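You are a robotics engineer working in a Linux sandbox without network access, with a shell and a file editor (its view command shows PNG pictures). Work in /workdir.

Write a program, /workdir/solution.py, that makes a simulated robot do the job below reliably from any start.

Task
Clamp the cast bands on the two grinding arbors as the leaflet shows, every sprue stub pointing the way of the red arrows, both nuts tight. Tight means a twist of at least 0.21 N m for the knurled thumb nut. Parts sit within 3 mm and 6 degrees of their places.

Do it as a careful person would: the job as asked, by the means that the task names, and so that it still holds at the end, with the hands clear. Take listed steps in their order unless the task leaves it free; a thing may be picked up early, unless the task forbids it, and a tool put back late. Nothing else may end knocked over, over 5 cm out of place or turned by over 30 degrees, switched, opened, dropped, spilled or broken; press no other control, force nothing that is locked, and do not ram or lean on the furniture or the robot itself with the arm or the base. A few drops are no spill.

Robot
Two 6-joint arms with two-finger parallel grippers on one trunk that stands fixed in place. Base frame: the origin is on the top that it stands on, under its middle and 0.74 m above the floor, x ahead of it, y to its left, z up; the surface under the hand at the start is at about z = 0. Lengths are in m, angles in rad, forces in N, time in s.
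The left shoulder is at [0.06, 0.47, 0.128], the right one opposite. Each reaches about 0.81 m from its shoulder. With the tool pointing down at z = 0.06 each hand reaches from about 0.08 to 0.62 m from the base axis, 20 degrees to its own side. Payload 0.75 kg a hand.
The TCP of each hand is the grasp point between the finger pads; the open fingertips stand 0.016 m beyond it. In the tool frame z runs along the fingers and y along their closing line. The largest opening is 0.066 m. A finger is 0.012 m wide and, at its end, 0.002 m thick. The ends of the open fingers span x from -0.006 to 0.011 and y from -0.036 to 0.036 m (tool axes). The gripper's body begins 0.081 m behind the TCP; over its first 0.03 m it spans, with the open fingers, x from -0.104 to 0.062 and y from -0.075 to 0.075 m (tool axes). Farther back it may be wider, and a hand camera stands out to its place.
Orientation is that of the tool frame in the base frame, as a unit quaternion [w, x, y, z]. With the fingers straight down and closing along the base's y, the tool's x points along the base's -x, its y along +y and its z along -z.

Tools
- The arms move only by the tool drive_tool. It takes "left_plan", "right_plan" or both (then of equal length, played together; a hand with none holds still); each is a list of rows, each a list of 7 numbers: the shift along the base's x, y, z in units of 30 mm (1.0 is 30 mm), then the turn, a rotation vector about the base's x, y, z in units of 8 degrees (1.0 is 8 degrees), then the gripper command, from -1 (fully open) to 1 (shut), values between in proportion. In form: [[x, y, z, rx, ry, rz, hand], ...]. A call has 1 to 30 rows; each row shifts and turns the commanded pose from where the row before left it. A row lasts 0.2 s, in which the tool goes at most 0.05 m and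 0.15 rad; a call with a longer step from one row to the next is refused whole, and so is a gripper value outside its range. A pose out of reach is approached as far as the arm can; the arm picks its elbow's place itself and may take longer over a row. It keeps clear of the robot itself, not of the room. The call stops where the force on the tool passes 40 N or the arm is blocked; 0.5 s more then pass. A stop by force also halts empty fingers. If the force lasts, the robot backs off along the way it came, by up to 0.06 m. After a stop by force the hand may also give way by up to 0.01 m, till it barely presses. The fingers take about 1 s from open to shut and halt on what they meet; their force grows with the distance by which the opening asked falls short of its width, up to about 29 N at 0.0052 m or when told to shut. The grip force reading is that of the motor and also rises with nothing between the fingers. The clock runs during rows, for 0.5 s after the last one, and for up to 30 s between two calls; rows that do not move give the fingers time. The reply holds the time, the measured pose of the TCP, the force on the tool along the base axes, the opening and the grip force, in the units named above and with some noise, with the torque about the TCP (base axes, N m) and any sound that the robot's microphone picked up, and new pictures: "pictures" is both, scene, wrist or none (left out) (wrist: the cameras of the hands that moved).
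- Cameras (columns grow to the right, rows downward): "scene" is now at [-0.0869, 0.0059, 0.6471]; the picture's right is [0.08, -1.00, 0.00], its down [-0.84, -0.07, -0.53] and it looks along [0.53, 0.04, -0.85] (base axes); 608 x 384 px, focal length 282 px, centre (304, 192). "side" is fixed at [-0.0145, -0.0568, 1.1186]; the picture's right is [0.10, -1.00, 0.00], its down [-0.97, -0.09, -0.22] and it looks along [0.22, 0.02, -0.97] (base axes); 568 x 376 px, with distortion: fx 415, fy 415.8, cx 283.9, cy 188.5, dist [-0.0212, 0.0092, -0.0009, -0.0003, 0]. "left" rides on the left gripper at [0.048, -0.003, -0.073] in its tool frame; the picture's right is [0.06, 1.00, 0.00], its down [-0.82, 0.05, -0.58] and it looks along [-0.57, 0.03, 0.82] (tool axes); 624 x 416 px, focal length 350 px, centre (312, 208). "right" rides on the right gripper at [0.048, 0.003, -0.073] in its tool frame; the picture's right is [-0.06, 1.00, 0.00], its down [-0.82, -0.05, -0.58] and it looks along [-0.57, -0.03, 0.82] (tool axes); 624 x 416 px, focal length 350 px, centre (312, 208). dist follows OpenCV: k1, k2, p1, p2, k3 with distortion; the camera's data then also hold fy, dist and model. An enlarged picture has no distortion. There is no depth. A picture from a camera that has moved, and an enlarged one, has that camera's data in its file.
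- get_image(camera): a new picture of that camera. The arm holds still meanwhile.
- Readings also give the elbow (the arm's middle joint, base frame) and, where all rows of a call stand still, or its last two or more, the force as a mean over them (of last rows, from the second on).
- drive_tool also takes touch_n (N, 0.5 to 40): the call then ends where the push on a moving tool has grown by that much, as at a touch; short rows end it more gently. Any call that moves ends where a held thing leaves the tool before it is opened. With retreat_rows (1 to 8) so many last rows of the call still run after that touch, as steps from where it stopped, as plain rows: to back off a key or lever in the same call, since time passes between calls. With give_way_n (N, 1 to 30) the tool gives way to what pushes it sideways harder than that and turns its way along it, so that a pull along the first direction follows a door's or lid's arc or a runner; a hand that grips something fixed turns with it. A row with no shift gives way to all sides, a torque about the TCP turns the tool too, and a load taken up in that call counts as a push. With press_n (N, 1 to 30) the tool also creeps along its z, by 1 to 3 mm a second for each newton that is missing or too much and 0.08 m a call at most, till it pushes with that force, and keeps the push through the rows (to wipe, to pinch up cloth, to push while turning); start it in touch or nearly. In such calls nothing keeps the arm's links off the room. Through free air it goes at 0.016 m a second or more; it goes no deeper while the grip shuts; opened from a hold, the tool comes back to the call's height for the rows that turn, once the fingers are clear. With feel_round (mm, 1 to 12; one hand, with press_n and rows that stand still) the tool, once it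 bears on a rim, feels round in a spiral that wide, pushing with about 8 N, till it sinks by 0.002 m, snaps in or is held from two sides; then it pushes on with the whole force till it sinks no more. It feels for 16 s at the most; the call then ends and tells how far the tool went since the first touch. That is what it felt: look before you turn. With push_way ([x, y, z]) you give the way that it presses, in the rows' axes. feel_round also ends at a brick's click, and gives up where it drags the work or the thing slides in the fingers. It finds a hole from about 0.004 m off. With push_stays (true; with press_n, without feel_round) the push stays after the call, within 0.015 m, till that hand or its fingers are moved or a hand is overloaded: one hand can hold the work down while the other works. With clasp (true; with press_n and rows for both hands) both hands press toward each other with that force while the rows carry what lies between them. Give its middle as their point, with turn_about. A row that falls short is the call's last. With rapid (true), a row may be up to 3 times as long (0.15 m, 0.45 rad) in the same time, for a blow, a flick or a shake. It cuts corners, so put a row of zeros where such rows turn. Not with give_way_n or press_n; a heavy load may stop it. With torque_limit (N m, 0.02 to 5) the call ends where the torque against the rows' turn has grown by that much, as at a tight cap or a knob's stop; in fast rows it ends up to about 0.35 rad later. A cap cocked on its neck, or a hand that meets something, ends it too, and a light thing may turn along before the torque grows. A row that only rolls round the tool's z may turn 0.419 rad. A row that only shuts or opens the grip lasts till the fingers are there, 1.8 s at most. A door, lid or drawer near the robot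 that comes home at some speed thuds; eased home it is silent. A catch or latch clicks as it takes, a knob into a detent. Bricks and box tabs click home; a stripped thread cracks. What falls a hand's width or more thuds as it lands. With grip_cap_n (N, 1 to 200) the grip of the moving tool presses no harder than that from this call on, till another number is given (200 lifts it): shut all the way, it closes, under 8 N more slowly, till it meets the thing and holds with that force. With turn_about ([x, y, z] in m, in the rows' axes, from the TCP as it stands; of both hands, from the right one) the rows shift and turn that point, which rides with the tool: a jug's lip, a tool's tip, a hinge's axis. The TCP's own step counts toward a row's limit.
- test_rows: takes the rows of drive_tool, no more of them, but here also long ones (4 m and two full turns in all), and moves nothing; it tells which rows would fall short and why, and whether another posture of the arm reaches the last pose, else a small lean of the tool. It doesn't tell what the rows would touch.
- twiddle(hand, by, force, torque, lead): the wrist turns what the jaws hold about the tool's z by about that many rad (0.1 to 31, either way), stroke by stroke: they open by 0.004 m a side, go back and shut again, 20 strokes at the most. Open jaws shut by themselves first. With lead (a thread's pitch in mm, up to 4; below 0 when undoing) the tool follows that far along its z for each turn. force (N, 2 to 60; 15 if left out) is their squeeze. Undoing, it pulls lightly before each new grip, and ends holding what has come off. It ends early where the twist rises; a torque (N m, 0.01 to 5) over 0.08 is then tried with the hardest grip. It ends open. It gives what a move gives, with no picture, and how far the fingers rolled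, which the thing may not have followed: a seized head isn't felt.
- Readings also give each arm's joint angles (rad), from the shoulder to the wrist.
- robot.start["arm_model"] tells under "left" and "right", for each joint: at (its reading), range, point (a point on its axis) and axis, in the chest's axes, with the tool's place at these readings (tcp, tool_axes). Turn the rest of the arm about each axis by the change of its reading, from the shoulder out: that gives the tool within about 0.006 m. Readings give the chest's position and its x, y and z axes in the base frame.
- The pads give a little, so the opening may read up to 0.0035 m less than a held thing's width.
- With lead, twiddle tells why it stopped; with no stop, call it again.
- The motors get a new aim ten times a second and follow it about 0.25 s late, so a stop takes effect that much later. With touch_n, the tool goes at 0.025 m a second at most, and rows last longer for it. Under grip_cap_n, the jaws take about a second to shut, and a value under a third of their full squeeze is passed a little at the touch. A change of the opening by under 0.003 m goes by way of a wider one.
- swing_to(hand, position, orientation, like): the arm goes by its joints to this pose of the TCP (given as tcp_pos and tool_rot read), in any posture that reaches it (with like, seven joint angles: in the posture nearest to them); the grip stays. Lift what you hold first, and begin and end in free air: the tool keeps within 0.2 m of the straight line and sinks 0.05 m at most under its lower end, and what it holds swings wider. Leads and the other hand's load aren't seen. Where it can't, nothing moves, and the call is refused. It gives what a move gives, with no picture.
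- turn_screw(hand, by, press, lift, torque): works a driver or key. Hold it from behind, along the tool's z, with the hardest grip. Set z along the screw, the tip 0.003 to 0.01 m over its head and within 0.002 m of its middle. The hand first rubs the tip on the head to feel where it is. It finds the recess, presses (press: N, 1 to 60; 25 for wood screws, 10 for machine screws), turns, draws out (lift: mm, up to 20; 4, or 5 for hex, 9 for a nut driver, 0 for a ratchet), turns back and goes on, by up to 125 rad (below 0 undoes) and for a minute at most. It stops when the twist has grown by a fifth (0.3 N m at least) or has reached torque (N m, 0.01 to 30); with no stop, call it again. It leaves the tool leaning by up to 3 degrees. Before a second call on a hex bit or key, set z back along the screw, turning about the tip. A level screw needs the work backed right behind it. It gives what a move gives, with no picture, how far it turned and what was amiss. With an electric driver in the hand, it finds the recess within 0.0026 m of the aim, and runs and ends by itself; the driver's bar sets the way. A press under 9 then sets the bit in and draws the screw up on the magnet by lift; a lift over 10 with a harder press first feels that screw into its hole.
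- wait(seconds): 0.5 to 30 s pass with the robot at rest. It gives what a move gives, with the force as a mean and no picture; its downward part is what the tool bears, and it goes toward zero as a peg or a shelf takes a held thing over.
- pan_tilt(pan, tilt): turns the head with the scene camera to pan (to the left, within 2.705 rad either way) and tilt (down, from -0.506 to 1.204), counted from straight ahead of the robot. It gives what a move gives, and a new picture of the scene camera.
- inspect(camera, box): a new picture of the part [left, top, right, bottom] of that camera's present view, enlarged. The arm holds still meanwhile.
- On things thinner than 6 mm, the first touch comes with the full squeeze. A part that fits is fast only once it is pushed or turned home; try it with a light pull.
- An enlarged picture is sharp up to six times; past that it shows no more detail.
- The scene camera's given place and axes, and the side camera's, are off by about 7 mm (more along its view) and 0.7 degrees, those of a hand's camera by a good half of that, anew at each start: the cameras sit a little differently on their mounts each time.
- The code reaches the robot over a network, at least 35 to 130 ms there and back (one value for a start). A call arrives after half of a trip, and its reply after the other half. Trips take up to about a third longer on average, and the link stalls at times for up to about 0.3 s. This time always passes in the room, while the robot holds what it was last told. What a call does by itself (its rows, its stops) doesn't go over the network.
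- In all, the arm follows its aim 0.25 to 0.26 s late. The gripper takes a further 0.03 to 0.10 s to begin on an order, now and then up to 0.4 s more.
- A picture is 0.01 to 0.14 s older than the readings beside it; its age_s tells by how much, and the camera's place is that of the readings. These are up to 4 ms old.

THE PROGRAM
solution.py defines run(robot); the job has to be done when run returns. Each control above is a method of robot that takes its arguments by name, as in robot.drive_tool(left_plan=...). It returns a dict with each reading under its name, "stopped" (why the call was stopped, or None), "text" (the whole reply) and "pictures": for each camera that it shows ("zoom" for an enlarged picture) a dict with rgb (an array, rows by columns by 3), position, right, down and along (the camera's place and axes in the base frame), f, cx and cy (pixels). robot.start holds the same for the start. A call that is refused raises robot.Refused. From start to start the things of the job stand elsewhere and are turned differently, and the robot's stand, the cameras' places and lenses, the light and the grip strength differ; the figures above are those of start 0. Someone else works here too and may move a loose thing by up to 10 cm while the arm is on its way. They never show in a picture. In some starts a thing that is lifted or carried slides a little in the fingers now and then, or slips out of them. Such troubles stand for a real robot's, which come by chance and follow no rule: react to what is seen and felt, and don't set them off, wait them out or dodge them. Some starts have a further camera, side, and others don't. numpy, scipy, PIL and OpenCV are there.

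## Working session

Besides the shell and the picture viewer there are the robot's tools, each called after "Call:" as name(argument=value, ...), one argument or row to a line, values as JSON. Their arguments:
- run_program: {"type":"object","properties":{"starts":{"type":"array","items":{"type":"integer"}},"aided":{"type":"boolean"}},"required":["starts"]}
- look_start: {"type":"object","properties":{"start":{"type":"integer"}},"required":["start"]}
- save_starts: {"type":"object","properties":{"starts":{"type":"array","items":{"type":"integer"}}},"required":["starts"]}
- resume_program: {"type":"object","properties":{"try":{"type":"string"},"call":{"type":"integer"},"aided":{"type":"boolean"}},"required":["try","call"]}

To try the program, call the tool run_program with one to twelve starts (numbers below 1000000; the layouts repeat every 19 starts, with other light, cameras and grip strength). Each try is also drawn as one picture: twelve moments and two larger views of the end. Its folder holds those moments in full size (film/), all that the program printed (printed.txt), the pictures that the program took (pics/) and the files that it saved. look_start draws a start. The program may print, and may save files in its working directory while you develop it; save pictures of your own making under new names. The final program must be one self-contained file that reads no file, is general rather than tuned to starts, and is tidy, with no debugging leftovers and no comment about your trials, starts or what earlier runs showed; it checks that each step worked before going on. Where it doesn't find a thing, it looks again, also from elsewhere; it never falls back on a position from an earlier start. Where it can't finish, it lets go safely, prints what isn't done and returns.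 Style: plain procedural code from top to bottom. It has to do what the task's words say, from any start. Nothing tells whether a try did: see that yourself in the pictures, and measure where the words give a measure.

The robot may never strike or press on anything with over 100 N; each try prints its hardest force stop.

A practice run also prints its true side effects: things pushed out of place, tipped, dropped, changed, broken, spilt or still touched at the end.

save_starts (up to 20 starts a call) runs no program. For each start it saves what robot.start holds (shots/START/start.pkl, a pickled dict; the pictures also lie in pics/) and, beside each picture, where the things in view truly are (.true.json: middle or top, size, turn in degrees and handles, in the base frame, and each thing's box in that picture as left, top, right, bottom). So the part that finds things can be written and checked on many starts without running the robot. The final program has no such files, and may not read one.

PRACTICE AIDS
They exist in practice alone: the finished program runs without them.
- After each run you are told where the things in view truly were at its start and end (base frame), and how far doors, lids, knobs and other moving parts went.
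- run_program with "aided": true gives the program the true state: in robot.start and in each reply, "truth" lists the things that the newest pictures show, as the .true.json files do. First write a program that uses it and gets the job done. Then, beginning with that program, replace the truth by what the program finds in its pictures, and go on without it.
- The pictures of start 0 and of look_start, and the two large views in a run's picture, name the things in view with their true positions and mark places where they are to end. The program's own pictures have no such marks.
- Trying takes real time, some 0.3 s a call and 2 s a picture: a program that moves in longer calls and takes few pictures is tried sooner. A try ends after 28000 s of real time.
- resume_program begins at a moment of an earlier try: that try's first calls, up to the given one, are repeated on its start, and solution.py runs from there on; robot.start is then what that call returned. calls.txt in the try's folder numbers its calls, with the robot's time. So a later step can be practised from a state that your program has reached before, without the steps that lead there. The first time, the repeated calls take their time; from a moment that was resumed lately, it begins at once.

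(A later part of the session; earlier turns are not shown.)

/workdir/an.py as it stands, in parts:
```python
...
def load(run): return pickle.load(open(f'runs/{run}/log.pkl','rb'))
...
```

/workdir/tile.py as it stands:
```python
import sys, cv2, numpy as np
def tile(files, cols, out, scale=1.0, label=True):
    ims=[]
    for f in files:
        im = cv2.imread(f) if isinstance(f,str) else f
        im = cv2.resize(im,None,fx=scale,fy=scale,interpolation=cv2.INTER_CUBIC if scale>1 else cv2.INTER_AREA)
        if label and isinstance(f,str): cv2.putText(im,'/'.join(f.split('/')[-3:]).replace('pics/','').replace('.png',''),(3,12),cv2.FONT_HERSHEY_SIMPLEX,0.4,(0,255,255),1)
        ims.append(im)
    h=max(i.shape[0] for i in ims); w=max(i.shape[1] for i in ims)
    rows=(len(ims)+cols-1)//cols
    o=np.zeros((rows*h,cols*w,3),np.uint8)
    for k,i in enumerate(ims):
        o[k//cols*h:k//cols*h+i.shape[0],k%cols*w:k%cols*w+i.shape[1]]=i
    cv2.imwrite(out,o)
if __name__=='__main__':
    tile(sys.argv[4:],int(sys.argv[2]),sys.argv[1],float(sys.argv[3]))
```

View /workdir/v/a.png

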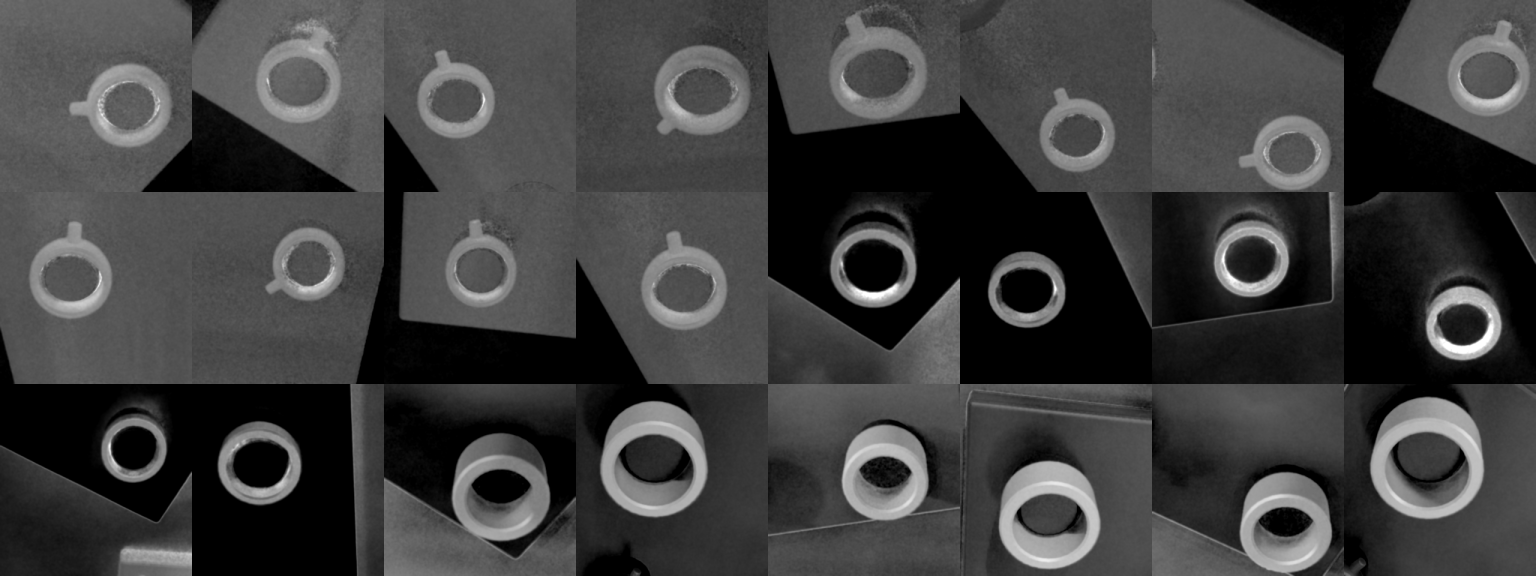

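View /workdir/v/b.png

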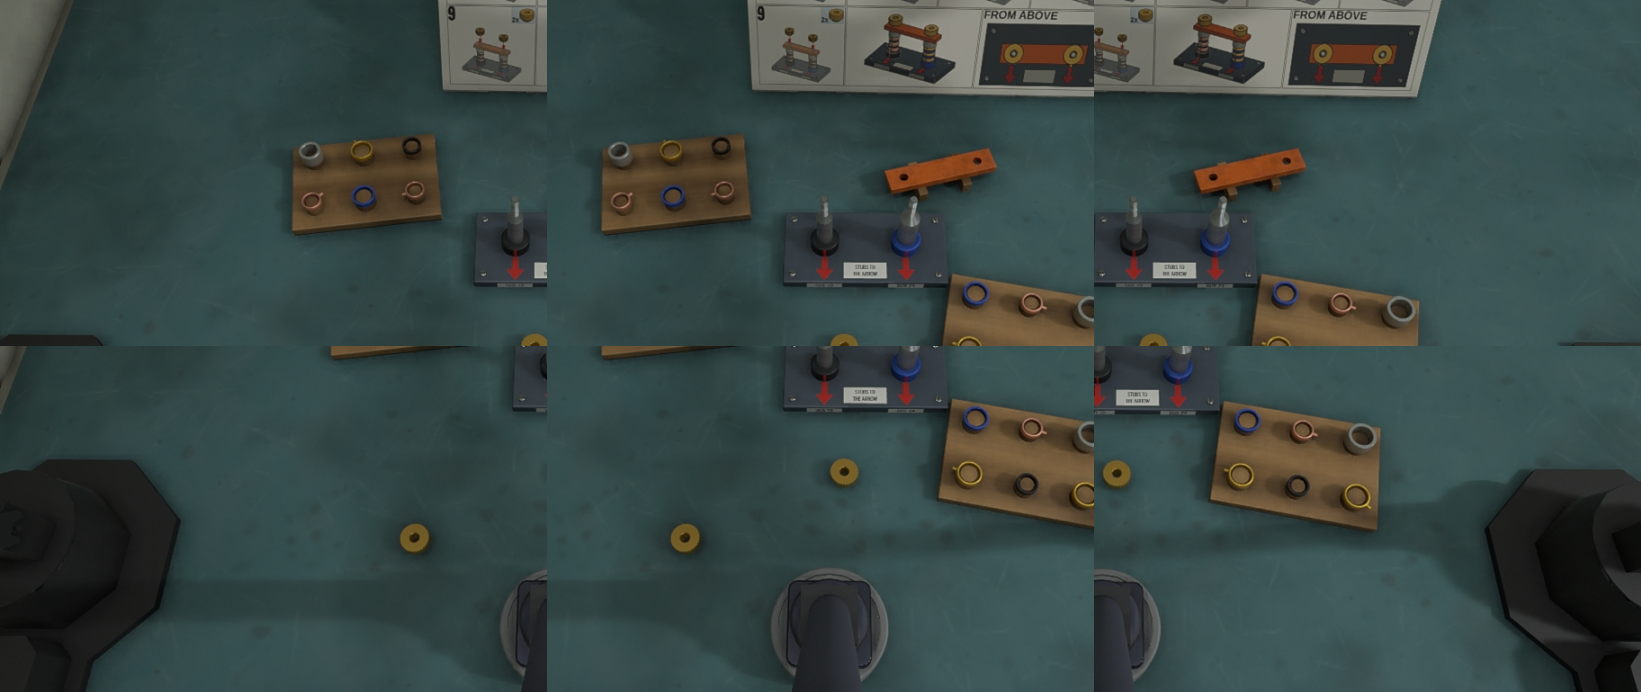

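```bash
cd /workdir && ls && cat an.py && cat lib0.py && ls runs
```

```text
an.py
ba.pkl
lib0.py
pics
runs
shots
solution.py
start0
t1.py
t2.py
t3.py
t4.py
t5.py
t6.py
t7.py
tile.py
v
import numpy as np, pickle, cv2
from scipy.spatial.transform import Rotation as Rot
from scipy.optimize import least_squares
from scipy import ndimage as ndi
np.set_printoptions(precision=4, suppress=True, linewidth=200)
def cam_of(p):
    R=np.array([p['right'],p['down'],p['along']],float).T
    u,_,v=np.linalg.svd(R); R=u@v
    return dict(p=np.array(p['position'],float),R=R,f=p['f'],c=np.array([p['cx'],p['cy']],float)-0.5,rgb=p['rgb'])
def proj(c,P):
    Q=(np.asarray(P)-c['p'])@c['R']; return Q[...,:2]/Q[...,2:]*c['f']+c['c']
def ray(c,uv):
    uv=np.asarray(uv,float); d=np.concatenate([(uv-c['c'])/c['f'],np.ones(uv.shape[:-1]+(1,))],-1); return d@c['R'].T
def onz(c,uv,z):
    d=ray(c,uv); return c['p']+d*((z-c['p'][2])/d[...,2:])
def load(run): return pickle.load(open(f'runs/{run}/log.pkl','rb'))
def pic(r): return cam_of(list(r['pictures'].values())[0])
def samp(img,uv):
    uv=np.asarray(uv,np.float32)
    return cv2.remap(img,uv[...,0],uv[...,1],cv2.INTER_LINEAR,borderMode=cv2.BORDER_REPLICATE)
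def edges(img,uv,nrm,reach,step=0.5):
    s=np.arange(-reach-1,reach+1.01,step)
    pr=samp(img,uv[:,None]+nrm[:,None]*s[None,:,None])
    if pr.ndim==2: pr=pr[...,None]
    g=np.linalg.norm(ndi.gaussian_filter1d(pr,1.5,axis=1,order=1,mode='nearest'),axis=2)/step
    k=g[:,2:-2].argmax(1)+2; i=np.arange(len(k))
    a,b,c=g[i,k-1],g[i,k],g[i,k+1]
    ok=(b>=a)&(b>=c)
    off=s[k]+step*np.clip(0.5*(a-c)/np.minimum(a-2*b+c,-1e-6),-1,1)
    return off,b*ok
def moved(c,x):
    d=dict(c); d['R']=Rot.from_rotvec(x[3:6]).as_matrix()@c['R']; d['p']=c['p']+x[:3]; return d
def draw(c,P,scale=1,col=(0,255,255),im=None):
    if im is None: im=cv2.resize(c['rgb'][...,::-1],None,fx=scale,fy=scale,interpolation=cv2.INTER_CUBIC)
    for u in (proj(c,P)+0.5)*scale-0.5:
        if 0<=u[0]<im.shape[1]-1 and 0<=u[1]<im.shape[0]-1: im[int(round(u[1])),int(round(u[0]))]=col
    return im
J=[0,1,3,4,5,6]
def rv(v): return cv2.Rodrigues(np.asarray(v,float))[0]
def lg(R): return Rot.from_matrix(R).as_rotvec()
def orth(R):
    u,_,v=np.linalg.svd(R); return u@v
def pose(r,h):
    q=r[h+'_tool_rot']
    return np.array(r[h+'_tcp_pos'],float), Rot.from_quat([q[1],q[2],q[3],q[0]]).as_matrix()
def armof(st,h):
    m=st['arm_model'][h]; ch=np.array(st['chest position']); A=np.array(m['axis'])[J]
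    return dict(at=np.array(m['at'])[J],pt=np.array(m['point'])[J]+ch,ax=A/np.linalg.norm(A,axis=1)[:,None],p=np.array(m['tcp'])+ch,R=orth(np.array(m['tool_axes']).T))
def fk(a,q,jac=False):
    R=np.eye(3);t=np.zeros(3);W=[];Pt=[]
    for i in range(6):
        W.append(R@a['ax'][i]);Pt.append(R@a['pt'][i]+t)
        Q=rv(a['ax'][i]*(q[i]-a['at'][i]))
        t=t+R@(a['pt'][i]-Q@a['pt'][i]);R=R@Q
    p=R@a['p']+t
    if jac:
        W=np.array(W);Pt=np.array(Pt)
        return p,R@a['R'],np.vstack([np.cross(W,p-Pt).T,W.T]),Pt
    return p,R@a['R']
def ik(a,p,R,q):
    q=np.array(q,float)
    for _ in range(30):
        p1,R1,Jc,_p=fk(a,q,True); e=np.r_[p-p1,lg(R@R1.T)]
        q+=np.linalg.solve(Jc.T@Jc+1e-8*np.eye(6),Jc.T@e)
        if np.abs(e).max()<1e-7:break
    return q
def qof(r,h): return np.array(r[h+'_joint angles'])[J]
import numpy as np, pickle, cv2
from scipy.spatial.transform import Rotation as Rot
np.set_printoptions(precision=4, suppress=True, linewidth=200)
DOWN = np.array([[-1.,0,0],[0,1,0],[0,0,-1]])
def rz(a): return Rot.from_rotvec([0,0,a]).as_matrix()
def pose(r,h):
    q=r[h+'_tool_rot']
    return np.array(r[h+'_tcp_pos'],float), Rot.from_quat([q[1],q[2],q[3],q[0]]).as_matrix()
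def rows(dp,dr,g,step=0.03,rs=0.13,n=None,hold=0):
    n=n or max(1,int(np.ceil(max(np.linalg.norm(dp)/step,np.linalg.norm(dr)/rs))))
    return [list(map(float,list(np.array(dp)/n/0.03)+list(np.degrees(dr)/n/8)+[g]))]*n+[[0,0,0,0,0,0,g]]*hold
LOG=[]
def log(tag,r):
    LOG.append((tag,r)); return r
def show(tag,r,h):
    p,R=pose(r,h)
    print(tag,'t',r['time_s'],p,np.degrees(Rot.from_matrix(R@DOWN.T).as_rotvec()).round(2),'F',r[h+'_contact_force'],'T',r[h+'_ft_torque'],'gap',r[h+'_finger_gap'],r[h+'_grip_force'],r['stopped'])
def go(robot,r,h,p,R,g,**kw):
    p0,R0=pose(r,h)
    return robot.drive_tool(**{h+'_plan':rows(np.array(p)-p0,Rot.from_matrix(R@R0.T).as_rotvec(),g)},**kw)
CMD={}
LAST={}
def init(robot):
    LAST.update(robot.start)
    for h in ('left','right'): CMD[h]=pose(robot.start,h)+(-1,)
def mv(robot,h,p=None,R=None,g=None,tag='',hold=0,n=None,**kw):
    p0,R0,g0=CMD[h]
    p=p0 if p is None else np.array(p,float); R=R0 if R is None else R; g=g0 if g is None else g
    r=robot.drive_tool(**{h+'_plan':rows(p-p0,Rot.from_matrix(R@R0.T).as_rotvec(),g,hold=hold,n=n)},**kw)
    CMD[h]=(p,R,g); LAST.update(r); r['cmd']=CMD[h]; r['hand']=h
    log(tag,r); show(tag,r,h)
    extra=[l for l in r['text'].split('\n') if not l.startswith(('left','right','chest','head','time'))]
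    if extra: print(extra)
    return r
def zoom(robot,cam,box,tag='z'):
    r=robot.inspect(camera=cam,box=[int(b) for b in box]); r['hand']=cam; r['read']={k:v for k,v in LAST.items() if k not in('pictures','truth')}; return log(tag,r)
def yaw(a): return rz(np.radians(a))@DOWN
J=[0,1,3,4,5,6]
def rv(v): return cv2.Rodrigues(np.asarray(v,float))[0]
def lg(R): return Rot.from_matrix(R).as_rotvec()
def orth(R):
    u,_,v=np.linalg.svd(R); return u@v
def pose(r,h):
    q=r[h+'_tool_rot']
    return np.array(r[h+'_tcp_pos'],float), Rot.from_quat([q[1],q[2],q[3],q[0]]).as_matrix()
def armof(st,h):
    m=st['arm_model'][h]; ch=np.array(st['chest position']); A=np.array(m['axis'])[J]
    return dict(at=np.array(m['at'])[J],pt=np.array(m['point'])[J]+ch,ax=A/np.linalg.norm(A,axis=1)[:,None],p=np.array(m['tcp'])+ch,R=orth(np.array(m['tool_axes']).T))
def fk(a,q,jac=False):
    R=np.eye(3);t=np.zeros(3);W=[];Pt=[]
    for i in range(6):
        W.append(R@a['ax'][i]);Pt.append(R@a['pt'][i]+t)
        Q=rv(a['ax'][i]*(q[i]-a['at'][i]))
        t=t+R@(a['pt'][i]-Q@a['pt'][i]);R=R@Q
    p=R@a['p']+t
    if jac:
        W=np.array(W);Pt=np.array(Pt)
        return p,R@a['R'],np.vstack([np.cross(W,p-Pt).T,W.T]),Pt
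    return p,R@a['R']
def ik(a,p,R,q):
    q=np.array(q,float)
    for _ in range(30):
        p1,R1,Jc,_p=fk(a,q,True); e=np.r_[p-p1,lg(R@R1.T)]
        q+=np.linalg.solve(Jc.T@Jc+1e-8*np.eye(6),Jc.T@e)
        if np.abs(e).max()<1e-7:break
    return q
def qof(r,h): return np.array(r[h+'_joint angles'])[J]
def swing(robot,h,p,R,tag='swing',**kw):
    x,y,z,w=Rot.from_matrix(R).as_quat()
    r=robot.swing_to(hand=h,position=list(map(float,p)),orientation=[w,x,y,z],**kw)
    CMD[h]=(np.array(p,float),R,CMD[h][2]); LAST.update(r); r['cmd']=CMD[h]; r['hand']=h
    log(tag,r); show(tag,r,h)
    extra=[l for l in r['text'].split('\n') if not l.startswith(('left','right','chest','head','time'))]
    if extra: print(extra)
    return r
def cam_of(p):
    R=np.array([p['right'],p['down'],p['along']],float).T
    u,_,v=np.linalg.svd(R); R=u@v
    return dict(p=np.array(p['position'],float),R=R,f=p['f'],c=np.array([p['cx'],p['cy']],float)-0.5,rgb=p['rgb'])
def proj(c,P):
    Q=(np.asarray(P)-c['p'])@c['R']; return Q[...,:2]/Q[...,2:]*c['f']+c['c']
def ray(c,uv):
    uv=np.asarray(uv,float); d=np.concatenate([(uv-c['c'])/c['f'],np.ones(uv.shape[:-1]+(1,))],-1); return d@c['R'].T
def onz(c,uv,z):
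    d=ray(c,uv); return c['p']+d*((z-c['p'][2])/d[...,2:])
def samp(img,uv):
    uv=np.asarray(uv,np.float32)
    return cv2.remap(img,uv[...,0],uv[...,1],cv2.INTER_LINEAR,borderMode=cv2.BORDER_REPLICATE)
def show(*a): pass
def plate_wide(c):
    xs=np.arange(0.05,0.45,0.002);ys=np.arange(-0.3,0.3,0.002)
    X,Y=np.meshgrid(xs,ys,indexing='ij')
    o=samp(c['rgb'].astype(np.float32),proj(c,np.stack([X,Y,0*X+0.01],-1)))
    red=np.clip((o[...,0]-np.maximum(o[...,1],o[...,2])*1.3)/(o[...,0]+10),0,0.3)*(o[...,2]>0.7*o[...,1])
    wh=np.clip((o.min(2)-90)/150,0,0.3)
    T=np.zeros((25,65),np.float32);W=T.copy()
    T[5:17,9:14]=1;T[5:17,51:56]=1;W[5:15,22:44]=1
    s=np.minimum(cv2.matchTemplate(red.astype(np.float32),T-T.mean(),cv2.TM_CCORR),0.4*cv2.matchTemplate(wh.astype(np.float32),W-W.mean(),cv2.TM_CCORR))
    i,j=np.unravel_index(s.argmax(),s.shape)
    return np.array([xs[i]+0.05,ys[j]+0.064,0])
def boxat(c,P,k,w=624,h=416):
    u=proj(c,P); u=np.clip(u,[w/k/2,h/k/2],[w-w/k/2,h-h/k/2])
    return [u[0]-w/k/2,u[1]-h/k/2,u[0]+w/k/2,u[1]+h/k/2]
002_start0
003_start0
004_start0
005_start0
007_start0
007_start22
007_start24
007_start9
008_start0
009_start0
```

```bash
cd /workdir && cat t5.py && cat t6.py && cat solution.py | tail -80
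```

```text
from an import *
from tile import tile
import t2,sys
names=['hl','xf','xb','ze','a0','a1','a2','aw','ah','l0','l1','lw','rf','zf','rb0','rb1','zb0','zb1','rt','zt','rs','sx0','sx1','sy','sr','sz','ax']
g0=np.array([85,-44,40,9,-16,-30,-42.2,3.1,9.2,-22,-40,22,15,21.5,8,9.8,58,58,2.9,91,3.9,-35,31,76,3.5,11,0])
ZP=10.
seg,circ=t2.seg,t2.circ
def model(g,eye):
    hl,xf,xb,ze,a0,a1,a2,aw,ah,l0,l1,lw,rf,zf,rb0,rb1,zb0,zb1,rt,zt,rs,sx0,sx1,sy,sr,sz,ax=g
    S=[];K=[]
    def poly(pts,ns,k,m=1.2,z=ZP):
        for i,n in enumerate(ns):
            if n: S.append(seg(list(pts[i])+[z],list(pts[(i+1)%len(pts)])+[z],n,m)); K.extend([k]*n)
    poly([(xf,-hl),(xb,-hl),(xb,hl),(xf,hl)],[16,30,16,30],0,4,ze)
    for y in (-42,42):
        poly([(a0,y-aw),(a1,y-aw),(a1,y-ah),(a2,y),(a1,y+ah),(a1,y+aw),(a0,y+aw)],[8,3,8,8,3,8,3],1)
    poly([(l0,-lw),(l1,-lw),(l1,lw),(l0,lw)],[8,18,8,18],2)
    S.append(circ(ax,-42,zf,rf,30)); K+= [3]*30
    S.append(circ(ax,42,zf,rf,30)); K+= [3]*30
    for y in (-42,42): S.append(circ(ax,y,zt,rt,12)); K+=[4]*12
    for y,r,z in ((-42,rb1,zb1),(42,rb0,zb0)):
        S.append(circ(ax,y,z,r,20)); K+=[5]*20
        d=eye[:2]*1000-[ax,y];D=np.linalg.norm(d);an=np.arctan2(d[1],d[0])
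        for rr,z0,z1,k in ((r,26,56,6),(rs,68,88,7)):
            for s in (-1,1):
                b=an+s*np.arccos(min(0.9,rr/D)); S.append(seg([ax+rr*np.cos(b),y+rr*np.sin(b),z0],[ax+rr*np.cos(b),y+rr*np.sin(b),z1],8)); K+=[k]*8
    for x in (sx0,sx1):
        for y in (-sy,sy): S.append(circ(x,y,sz,sr,12)); K+=[8]*12
    return np.vstack([s[0] for s in S])/1000,np.vstack([s[1] for s in S]),np.array(K)
def measure(c,g,reach,kinds):
    P,T,K=model(g,c['p'])
    uv=proj(c,P);tn=proj(c,P+T*1e-4)-uv;tn/=np.linalg.norm(tn,axis=1)[:,None];n=np.c_[-tn[:,1],tn[:,0]]
    img=c['rgb'].astype(np.float32)
    off,st=edges(img,uv,n,reach)
    h,w=img.shape[:2]
    ok=(st>np.array([2,6,6,4,3,3,3,3,4])[K])&(uv>3).all(1)&(uv<[w-4,h-4]).all(1)&np.isin(K,kinds)
    nw=np.c_[T[:,1],-T[:,0],0*T[:,0]]
    facing=((c['p']-P)*nw).sum(1)>0
    ok&=~(np.isin(K,[0,3])&facing)
    if c['f']<400:
        U,V=uv.T
        ok&=~((V>110+np.maximum(0,(200-U))*0.2)&(U<212-np.maximum(0,V-155)*0.38))&~((V>115+np.maximum(0,(U-430))*0.25)&(U>412+np.maximum(0,V-165)*0.26))
    return ok,uv+n*off[:,None],n,K
def res(c,g,m):
    ok,q,n,K=m;P=model(g,c['p'])[0]
    return ((proj(c,P[ok])-q[ok])*n[ok]).sum(1)
def jac(f,x,e):
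    r=f(x); return r,np.array([(f(x+np.eye(len(x))[i]*e)-r)/e for i in range(len(x))]).T
def mm(c): return c['f']/np.linalg.norm(c['p']-[0,0,0.02])/1000
def fit(c,g,kinds,reaches):
    for reach in reaches:
        m=measure(c,g,max(1.5,reach*mm(c)),kinds)
        for _ in range(3):
            r,Jc=jac(lambda x:res(moved(c,x),g,m),np.zeros(6),1e-6); w=1/(1+(r/max(0.3,reach*mm(c)/4))**2)
            c=moved(c,-np.linalg.solve(Jc.T@(Jc*w[:,None])+np.diag([1e4]*3+[400]*3),Jc.T@(w*r)))
    return c
if __name__=='__main__':
  V=[]
  for run,O in (('007_start0',[.2185,.0675]),('007_start22',[.235,.008]),('007_start24',[.264,-.048]),('007_start9',[.166,.026]),('009_start0',[.2185,.0675])):
    O=np.r_[O,0];t2.O=O*0
    for t,r in load(run):
        if t in('plate','splate','arb','arbz'):
            c0=pic(r);c=dict(c0);c['p']=c['p']-O
            if t=='arbz': c['p']=V[-1]['c']['p'];c['R']=V[-1]['c']['R']
            else:
                if t=='arb': c=moved(c,np.r_[-0.003,0,0,np.radians([-0.8,-1.4,-3.5])])
                c=moved(c,np.r_[-t2.coarse(c),0,0,0])
            c=fit(c,g0,[0,1,2],(5,4,3,2,1.5))
            V.append(dict(run=run,t=t,r=r,c=c,c0=c0,O=O))
  g=g0.copy()
  for it in range(8):
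    H=np.eye(len(g))*0.3;H[4,4]=1e4;b=H@(g-g0);st=[]
    for v in V:
        v['c']=c=fit(v['c'],g,[0,1,2] if it<1 else range(9),[1.2]); m=measure(c,g,max(1.5,(1.5 if it<4 else 0.8)*mm(c)),range(9))
        r,Jc=jac(lambda x:res(moved(c,x[:6]),g+x[6:]*1000,m),np.zeros(6+len(g)),1e-6);Jc[:,6:]/=1000
        w=1/(1+(r/(0.6 if it<4 else 0.3))**2);A=Jc.T@(Jc*w[:,None]);bb=Jc.T@(w*r)
        S=A[6:,:6]@np.linalg.inv(A[:6,:6]);H+=A[6:,6:]-S@A[:6,6:];b+=bb[6:]-S@bb[:6]
        st.append(np.c_[m[3][m[0]],r]);v['n']=(m[0].sum(),np.median(abs(r)))
    g=g-np.linalg.solve(H,b)
  print(dict(zip(names,g.round(2).tolist())))
  st=np.vstack(st);print([(k,(st[:,0]==k).sum(),np.median(abs(st[st[:,0]==k,1])).round(2)) for k in range(9)])
  pickle.dump((g,V),open('ba.pkl','wb'))
  tile([draw(v['c'],model(g,v['c']['p'])[0],1.5) for v in V if v['t']=='arbz'],2,'v/a.png')
from an import *
import sys
g,V=pickle.load(open('ba.pkl','rb'))
for run in ('007_start0','007_start22','007_start24','007_start9'):
  st=load(run)[0][1]
  W=[v for v in V if v['run']==run and v['t']=='plate']
  A={h:armof(st,h) for h in ('left','right')}
  for v in W:
    h=v['r']['hand'];p,R=pose(v['r'],h);v['h']=h;v['q']=ik(A[h],p,R,qof(v['r'],h))
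    v['m']=((v['c0']['p']-p)@R,R.T@v['c0']['R'])
  def pred(x,v):
    y=x[3:21] if v['h']=='left' else x[21:]
    a=A[v['h']]
    p0,R0,J0,Pt=fk(a,v['q'],True)
    reach=np.linalg.norm(Pt[4][:2]-Pt[1][:2])-0.45
    dq=y[:6].copy(); dq[1]+=y[12]*reach
    p,R=fk(a,v['q']+dq)
    Rc=R@rv(y[9:12])@v['m'][1]; pc=p+R@(v['m'][0]+y[6:9])+y[13:16]
    Z=rv([0,0,x[2]]); O=v['O']+[x[0],x[1],0]
    return Z.T@(pc-O),Z.T@Rc
  def errs(x,v):
    p,R=pred(x,v);c=v['c']
    # error of the plate origin as seen from the camera, and of the turn
    return np.r_[c['R']@(R.T@(-p))+c['p'],lg(R@c['R'].T)]
  sig=np.r_[0.02,0.02,0.003,([0.03]*6+[0.004]*3+[0.007]*3+[0.02]+[0.001]*3+[1]*2)*2]
  f=lambda x:np.r_[np.concatenate([errs(x,v)/([0.0005]*3+[0.004]*3) for v in W]),x/sig]
  x=least_squares(f,np.zeros(39),x_scale=sig,loss='soft_l1',f_scale=2).x
  print(run,x[:3])
  for y in (x[3:21],x[21:]): print('  dq',np.degrees(y[:6]).round(2),'cam',(y[6:9]*1000).round(1),np.degrees(y[9:12]).round(2),y[12].round(3),(y[13:16]*1000).round(1))
  E=np.array([errs(x,v) for v in W]);E[:,:3]*=1000;E[:,3:]*=57.3
  if run in ('007_start0',): print(E.round(1))
  print('  rms',np.sqrt((E**2).mean(0)).round(2))
  print('  raw tilt',np.array([np.degrees(lg(v['c']['R']@v['c0']['R'].T)) for v in W])[[0,3,9,12]].round(1).tolist())
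    R=np.eye(3);t=np.zeros(3);W=[];Pt=[]
    for i in range(6):
        W.append(R@a['ax'][i]);Pt.append(R@a['pt'][i]+t)
        Q=rv(a['ax'][i]*(q[i]-a['at'][i]))
        t=t+R@(a['pt'][i]-Q@a['pt'][i]);R=R@Q
    p=R@a['p']+t
    if jac:
        W=np.array(W);Pt=np.array(Pt)
        return p,R@a['R'],np.vstack([np.cross(W,p-Pt).T,W.T]),Pt
    return p,R@a['R']
def ik(a,p,R,q):
    q=np.array(q,float)
    for _ in range(30):
        p1,R1,Jc,_p=fk(a,q,True); e=np.r_[p-p1,lg(R@R1.T)]
        q+=np.linalg.solve(Jc.T@Jc+1e-8*np.eye(6),Jc.T@e)
        if np.abs(e).max()<1e-7:break
    return q
def qof(r,h): return np.array(r[h+'_joint angles'])[J]
def swing(robot,h,p,R,tag='swing',**kw):
    x,y,z,w=Rot.from_matrix(R).as_quat()
    r=robot.swing_to(hand=h,position=list(map(float,p)),orientation=[w,x,y,z],**kw)
    CMD[h]=(np.array(p,float),R,CMD[h][2]); LAST.update(r); r['cmd']=CMD[h]; r['hand']=h
    log(tag,r); show(tag,r,h)
    extra=[l for l in r['text'].split('\n') if not l.startswith(('left','right','chest','head','time'))]
    if extra: print(extra)
    return r
def cam_of(p):
    R=np.array([p['right'],p['down'],p['along']],float).T
    u,_,v=np.linalg.svd(R); R=u@v
    return dict(p=np.array(p['position'],float),R=R,f=p['f'],c=np.array([p['cx'],p['cy']],float)-0.5,rgb=p['rgb'])
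def proj(c,P):
    Q=(np.asarray(P)-c['p'])@c['R']; return Q[...,:2]/Q[...,2:]*c['f']+c['c']
def ray(c,uv):
    uv=np.asarray(uv,float); d=np.concatenate([(uv-c['c'])/c['f'],np.ones(uv.shape[:-1]+(1,))],-1); return d@c['R'].T
def onz(c,uv,z):
    d=ray(c,uv); return c['p']+d*((z-c['p'][2])/d[...,2:])
def samp(img,uv):
    uv=np.asarray(uv,np.float32)
    return cv2.remap(img,uv[...,0],uv[...,1],cv2.INTER_LINEAR,borderMode=cv2.BORDER_REPLICATE)
def show(*a): pass
def plate_wide(c):
    xs=np.arange(0.05,0.45,0.002);ys=np.arange(-0.3,0.3,0.002)
    X,Y=np.meshgrid(xs,ys,indexing='ij')
    o=samp(c['rgb'].astype(np.float32),proj(c,np.stack([X,Y,0*X+0.01],-1)))
    red=np.clip((o[...,0]-np.maximum(o[...,1],o[...,2])*1.3)/(o[...,0]+10),0,0.3)*(o[...,2]>0.7*o[...,1])
    wh=np.clip((o.min(2)-90)/150,0,0.3)
    T=np.zeros((25,65),np.float32);W=T.copy()
    T[5:17,9:14]=1;T[5:17,51:56]=1;W[5:15,22:44]=1
    s=np.minimum(cv2.matchTemplate(red.astype(np.float32),T-T.mean(),cv2.TM_CCORR),0.4*cv2.matchTemplate(wh.astype(np.float32),W-W.mean(),cv2.TM_CCORR))
    i,j=np.unravel_index(s.argmax(),s.shape)
    return np.array([xs[i]+0.05,ys[j]+0.064,0])
def boxat(c,P,k,w=624,h=416):
    u=proj(c,P); u=np.clip(u,[w/k/2,h/k/2],[w-w/k/2,h-h/k/2])
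    return [u[0]-w/k/2,u[1]-h/k/2,u[0]+w/k/2,u[1]+h/k/2]
def lean(a,p): return rz(np.radians(a))@rv([0,-np.radians(p),0])@DOWN
def run(robot):
    init(robot); log('start',robot.start)
    h='left'
    swing(robot,h,[0.18,0.18,0.16],lean(-60,45))
    r=mv(robot,h,[0.18,0.175,0.075],pictures='wrist',tag='arb')
    c=cam_of(r['pictures'][h]); zoom(robot,h,boxat(c,[0.2185,0.1095,0.055],1.7),'arbz');zoom(robot,h,boxat(c,[0.2185,0.0255,0.055],2.4),'arbz')
    mv(robot,h,[0.18,0.175,0.2])
    r=mv(robot,h,[0.25,0.1,0.26],lean(0,-25))
    mv(robot,h,g=0.33,hold=2)
    c=cam_of(log('head',robot.pan_tilt(pan=0.2,tilt=0.8))['pictures']['scene'])
    zoom(robot,'scene',boxat(c,[0.26,0.1,0.29],3,608,384),'grip')
    mv(robot,h,[0.25,0.1,0.24],lean(0,-25)@rz(np.radians(90)))
    zoom(robot,'scene',boxat(c,[0.28,0.1,0.30],2.0,608,384),'grip')
    mv(robot,h,[0.28,0.4,0.25],yaw(0))
    h='right'
    swing(robot,h,[0.23,-0.30,0.14],lean(70,45))
    r=mv(robot,h,[0.235,-0.29,0.04],pictures='wrist',tag='ring')
    c=cam_of(r['pictures'][h])
    for P,k in (([0.233,-0.214,0.024],4),([0.292,-0.23,0.026],4),([0.25,-0.16,0.024],5)): zoom(robot,h,boxat(c,P,k),'ringz')
    mv(robot,h,[0.2,-0.29,0.12])
    mv(robot,h,[0.125,-0.22,0.12],lean(80,45))
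    r=mv(robot,h,[0.125,-0.21,0.03],pictures='wrist',tag='nut')
    c=cam_of(r['pictures'][h]); zoom(robot,h,boxat(c,[0.133,-0.158,0.008],3.5),'nutz')
    mv(robot,h,[0.2,-0.29,0.2])
    pickle.dump(LOG,open('log.pkl','wb'))
```

View /workdir/start0/pics/000_scene.png

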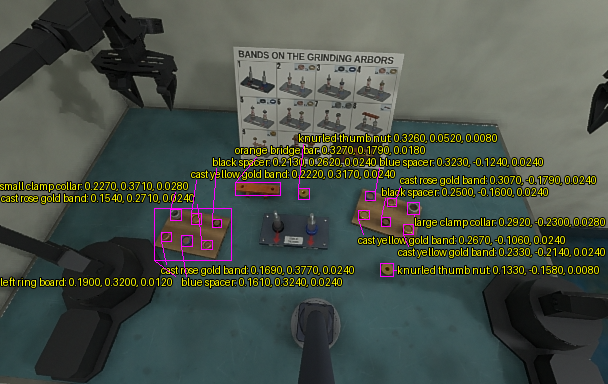

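```bash
cd /workdir && cat t2.py | head -60; cat tile.py; python3 -c "
from an import *
L=load('007_start0')
for t,r in L: print(t,end=' ')
print()
print(L[0][1].keys()); 
for x in L[0][1]['truth']: print(x)
print(L[0][1]['arm_model']['left'])
L=load('004_start0')
for t,r in L: print(t,end=' ')
"
```

```text
from an import *
from tile import tile
L=load('004_start0')
names=['hl','xf','xb','a0','a1','a2','aw','ah','l0','l1','lw','rf','zf','rb0','rb1','zb','rt','zt']
g0=np.array([84.5,-43,40,-16,-30,-42,3.5,9.2,-21.3,-39.6,22.4,15,22,8,9.8,60,2.8,90.])
ZP=10.
def seg(a,b,n,m=1.2):
    a=np.array(a,float);b=np.array(b,float);l=np.linalg.norm(b-a);t=np.linspace(m/l,1-m/l,n)[:,None]
    return a+(b-a)*t,np.tile((b-a)/l,(n,1))
def circ(x,y,z,r,n):
    a=np.arange(n)*2*np.pi/n
    return np.c_[x+r*np.cos(a),y+r*np.sin(a),np.full(n,z)],np.c_[-np.sin(a),np.cos(a),0*a]
def model(g):
    hl,xf,xb,a0,a1,a2,aw,ah,l0,l1,lw,rf,zf,rb0,rb1,zb,rt,zt=g
    S=[];K=[]
    def poly(pts,ns,k,m=1.2):
        for i,n in enumerate(ns):
            if n: S.append(seg(list(pts[i])+[ZP],list(pts[(i+1)%len(pts)])+[ZP],n,m)); K.extend([k]*n)
    poly([(xf,-hl),(xb,-hl),(xb,hl),(xf,hl)],[16,30,16,30],0,4)
    for y in (-42,42):
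        poly([(a0,y-aw),(a1,y-aw),(a1,y-ah),(a2,y),(a1,y+ah),(a1,y+aw),(a0,y+aw)],[8,3,8,8,3,8,3],1)
    poly([(l0,-lw),(l1,-lw),(l1,lw),(l0,lw)],[8,18,8,18],2)
    S.append(circ(0,-42,zf,rf,40)); K+= [3]*40
    for y in (-42,42): S.append(circ(0,y,zt,rt,16)); K+=[4]*16
    for y,r in ((-42,rb1),(42,rb0)): S.append(circ(0,y,zb,r,24)); K+=[5]*24
    return np.vstack([s[0] for s in S])/1000,np.vstack([s[1] for s in S]),np.array(K)
O=np.array([0.2185,0.0675,0])
def ortho(c,ctr,z,half,res):
    t=np.arange(-half,half+1e-9,res); X,Y=np.meshgrid(ctr[0]+t,ctr[1]+t,indexing='ij')
    return samp(c['rgb'].astype(np.float32),proj(c,np.stack([X,Y,np.full_like(X,z)],-1))),t
def coarse(c):
    o,t=ortho(c,O,0.01,0.12,0.001)
    red=np.clip((o[...,0]-np.maximum(o[...,1],o[...,2])*1.6)/(o[...,0]+10),0,0.3)
    wh=np.clip((o.min(2)-70)/150,0,0.3)
    T=np.zeros((50,130),np.float32);W=T.copy()
    for y in (-42,42): cv2.fillPoly(T,[np.array([(y+65-4,34),(y+65-4,20),(y+65-9,20),(y+65,8),(y+65+9,20),(y+65+4,20),(y+65+4,34)])],1)
    W[10:29,43:88]=1
    s=cv2.matchTemplate(red.astype(np.float32),T-T.mean(),cv2.TM_CCORR)+0.4*cv2.matchTemplate(wh.astype(np.float32),W-W.mean(),cv2.TM_CCORR)
    i,j=np.unravel_index(s.argmax(),s.shape)
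    return np.array([t[i+50],t[j+65],0])
def measure(c,g,reach,kinds):
    P,T,K=model(g);P=P+O
    uv=proj(c,P);tn=proj(c,P+T*1e-4)-uv;tn/=np.linalg.norm(tn,axis=1)[:,None];n=np.c_[-tn[:,1],tn[:,0]]
    img=c['rgb'].astype(np.float32)
    off,st=edges(img,uv,n,reach)
    h,w=img.shape[:2]
    ok=(st>np.array([2,6,6,4,3,3])[K])&(uv>3).all(1)&(uv<[w-4,h-4]).all(1)&np.isin(K,kinds)
    nw=np.c_[T[:,1],-T[:,0],0*T[:,0]]
    facing=((c['p']-P)*nw).sum(1)>0
    ok&=~(np.isin(K,[0,3])&facing)
    if c['f']<400:
        U,V=uv.T
        ok&=~((V>115+np.maximum(0,(200-U))*0.2)&(U<205-np.maximum(0,V-155)*0.38))&~((V>125+np.maximum(0,(U-430))*0.25)&(U>418+np.maximum(0,V-165)*0.26))
    return ok,uv+n*off[:,None],n
def res(c,g,m):
    ok,q,n=m;P=model(g)[0]+O
    return ((proj(c,P[ok])-q[ok])*n[ok]).sum(1)
if __name__=='__main__':
  idx=[2]+list(range(18,31))
  C0=[pic(L[i][1]) for i in idx]; C=[]
import sys, cv2, numpy as np
def tile(files, cols, out, scale=1.0, label=True):
    ims=[]
    for f in files:
        im = cv2.imread(f) if isinstance(f,str) else f
        im = cv2.resize(im,None,fx=scale,fy=scale,interpolation=cv2.INTER_CUBIC if scale>1 else cv2.INTER_AREA)
        if label and isinstance(f,str): cv2.putText(im,'/'.join(f.split('/')[-3:]).replace('pics/','').replace('.png',''),(3,12),cv2.FONT_HERSHEY_SIMPLEX,0.4,(0,255,255),1)
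        ims.append(im)
    h=max(i.shape[0] for i in ims); w=max(i.shape[1] for i in ims)
    rows=(len(ims)+cols-1)//cols
    o=np.zeros((rows*h,cols*w,3),np.uint8)
    for k,i in enumerate(ims):
        o[k//cols*h:k//cols*h+i.shape[0],k%cols*w:k%cols*w+i.shape[1]]=i
    cv2.imwrite(out,o)
if __name__=='__main__':
    tile(sys.argv[4:],int(sys.argv[2]),sys.argv[1],float(sys.argv[3]))
start swing swing head tile tile tile tile tile tile splate plate plate plate plate plate plate plate plate plate   part partz   part partz   part partz   part partz   part partz   part partz   part partz   part partz  swing plate plate plate plate plate plate plate plate plate   part partz   part partz   part partz   part partz   part partz   part partz   part partz  swing 
dict_keys(['stopped', 'text', 'time_s', 'left_tcp_pos', 'left_tool_rot', 'left_contact_force', 'left_ft_torque', 'left_finger_gap', 'left_grip_force', 'left_joint angles', 'left_elbow', 'right_tcp_pos', 'right_tool_rot', 'right_contact_force', 'right_ft_torque', 'right_finger_gap', 'right_grip_force', 'right_joint angles', 'right_elbow', 'chest position', 'chest axes', 'head pan, tilt', 'truth', 'pictures', 'arm_model'])
{'name': 'cast rose gold band', 'centre': [0.169, 0.377, 0.024], 'size': [0.026, 0.021, 0.006], 'yaw': -57.0, 'tilt': 0, 'foot_top_z': [0.021, 0.028]}
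{'name': 'blue spacer', 'centre': [0.161, 0.324, 0.024], 'size': [0.025, 0.024, 0.006], 'yaw': 150.0, 'tilt': 0, 'foot_top_z': [0.021, 0.027]}
{'name': 'cast rose gold band', 'centre': [0.154, 0.271, 0.024], 'size': [0.026, 0.021, 0.006], 'yaw': 97.0, 'tilt': 0, 'foot_top_z': [0.021, 0.028]}
{'name': 'small clamp collar', 'centre': [0.227, 0.371, 0.028], 'size': [0.024, 0.022, 0.014], 'yaw': -32.0, 'tilt': 0, 'foot_top_z': [0.021, 0.035]}
{'name': 'cast yellow gold band', 'centre': [0.222, 0.317, 0.024], 'size': [0.029, 0.025, 0.006], 'yaw': 21.0, 'tilt': 0, 'foot_top_z': [0.021, 0.028]}
{'name': 'black spacer', 'centre': [0.213, 0.262, 0.024], 'size': [0.021, 0.02, 0.006], 'yaw': 174.0, 'tilt': 0, 'foot_top_z': [0.021, 0.027]}
{'name': 'cast yellow gold band', 'centre': [0.267, -0.106, 0.024], 'size': [0.029, 0.025, 0.006], 'yaw': 64.0, 'tilt': 0, 'foot_top_z': [0.021, 0.028]}
{'name': 'black spacer', 'centre': [0.25, -0.16, 0.024], 'size': [0.021, 0.02, 0.006], 'yaw': 11.0, 'tilt': 0, 'foot_top_z': [0.021, 0.027]}
{'name': 'cast yellow gold band', 'centre': [0.233, -0.214, 0.024], 'size': [0.029, 0.025, 0.006], 'yaw': -142.0, 'tilt': 0, 'foot_top_z': [0.021, 0.028]}
{'name': 'blue spacer', 'centre': [0.323, -0.124, 0.024], 'size': [0.025, 0.024, 0.006], 'yaw': -65.0, 'tilt': 0, 'foot_top_z': [0.021, 0.027]}
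{'name': 'cast rose gold band', 'centre': [0.307, -0.179, 0.024], 'size': [0.026, 0.021, 0.006], 'yaw': -118.0, 'tilt': 0, 'foot_top_z': [0.021, 0.028]}
{'name': 'large clamp collar', 'centre': [0.292, -0.23, 0.028], 'size': [0.027, 0.026, 0.014], 'yaw': 89.0, 'tilt': 0, 'foot_top_z': [0.021, 0.035]}
{'name': 'orange bridge bar', 'centre': [0.327, 0.179, 0.018], 'size': [0.12, 0.026, 0.008], 'yaw': -91.0, 'tilt': 0, 'foot_top_z': [0.014, 0.022]}
{'name': 'knurled thumb nut', 'centre': [0.326, 0.052, 0.008], 'size': [0.028, 0.027, 0.016], 'yaw': -29.0, 'tilt': 0, 'foot_top_z': [0.0, 0.016]}
{'name': 'knurled thumb nut', 'centre': [0.133, -0.158, 0.008], 'size': [0.028, 0.027, 0.016], 'yaw': -95.0, 'tilt': 0, 'foot_top_z': [0.0, 0.016]}
{'name': 'left ring board', 'centre': [0.19, 0.32, 0.012], 'size': [0.16, 0.11, 0.024], 'yaw': -97.0, 'tilt': 0, 'foot_top_z': [0.0, 0.025]}
{'at': [0.26494, -0.05794, 0.0, 1.5598, -0.00035, 1.65981, 0.26232], 'range': [[-3.05433, 3.05433], [-1.81514, 1.22173], [0.0, 0.0], [0.03491, 3.10669], [-3.05433, 3.05433], [-1.8326, 2.19911], [-3.05433, 3.05433]], 'point': [[0.06, 0.47, -0.048], [0.06, 0.47, 0.0], [0.06, 0.47, 0.0], [0.1006, 0.459, 0.303], [0.2932, 0.4067, 0.3167], [0.3895, 0.3806, 0.3236], [0.3874, 0.3812, 0.2189]], 'axis': [[0.0, 0.0, -1.0], [0.2618, 0.9651, 0.0], [0.0, 0.0, 0.0], [0.2618, 0.9651, 0.0], [-0.9628, 0.2612, -0.0687], [0.2618, 0.9651, 0.0004], [0.0194, -0.0056, 0.9998]], 'slides': [False, False, False, False, False, False, False], 'tcp': [0.3857, 0.3817, 0.1239], 'tool_axes': [[-0.9998, 0.0016, 0.0187], [0.0017, 1.0, 0.0056], [-0.0186, 0.0056, -0.9998]]}
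start head z  board z z grip grip grip grip z    bar z  plate plate plate plate plate plate plate plate plate plate plate plate z  
```

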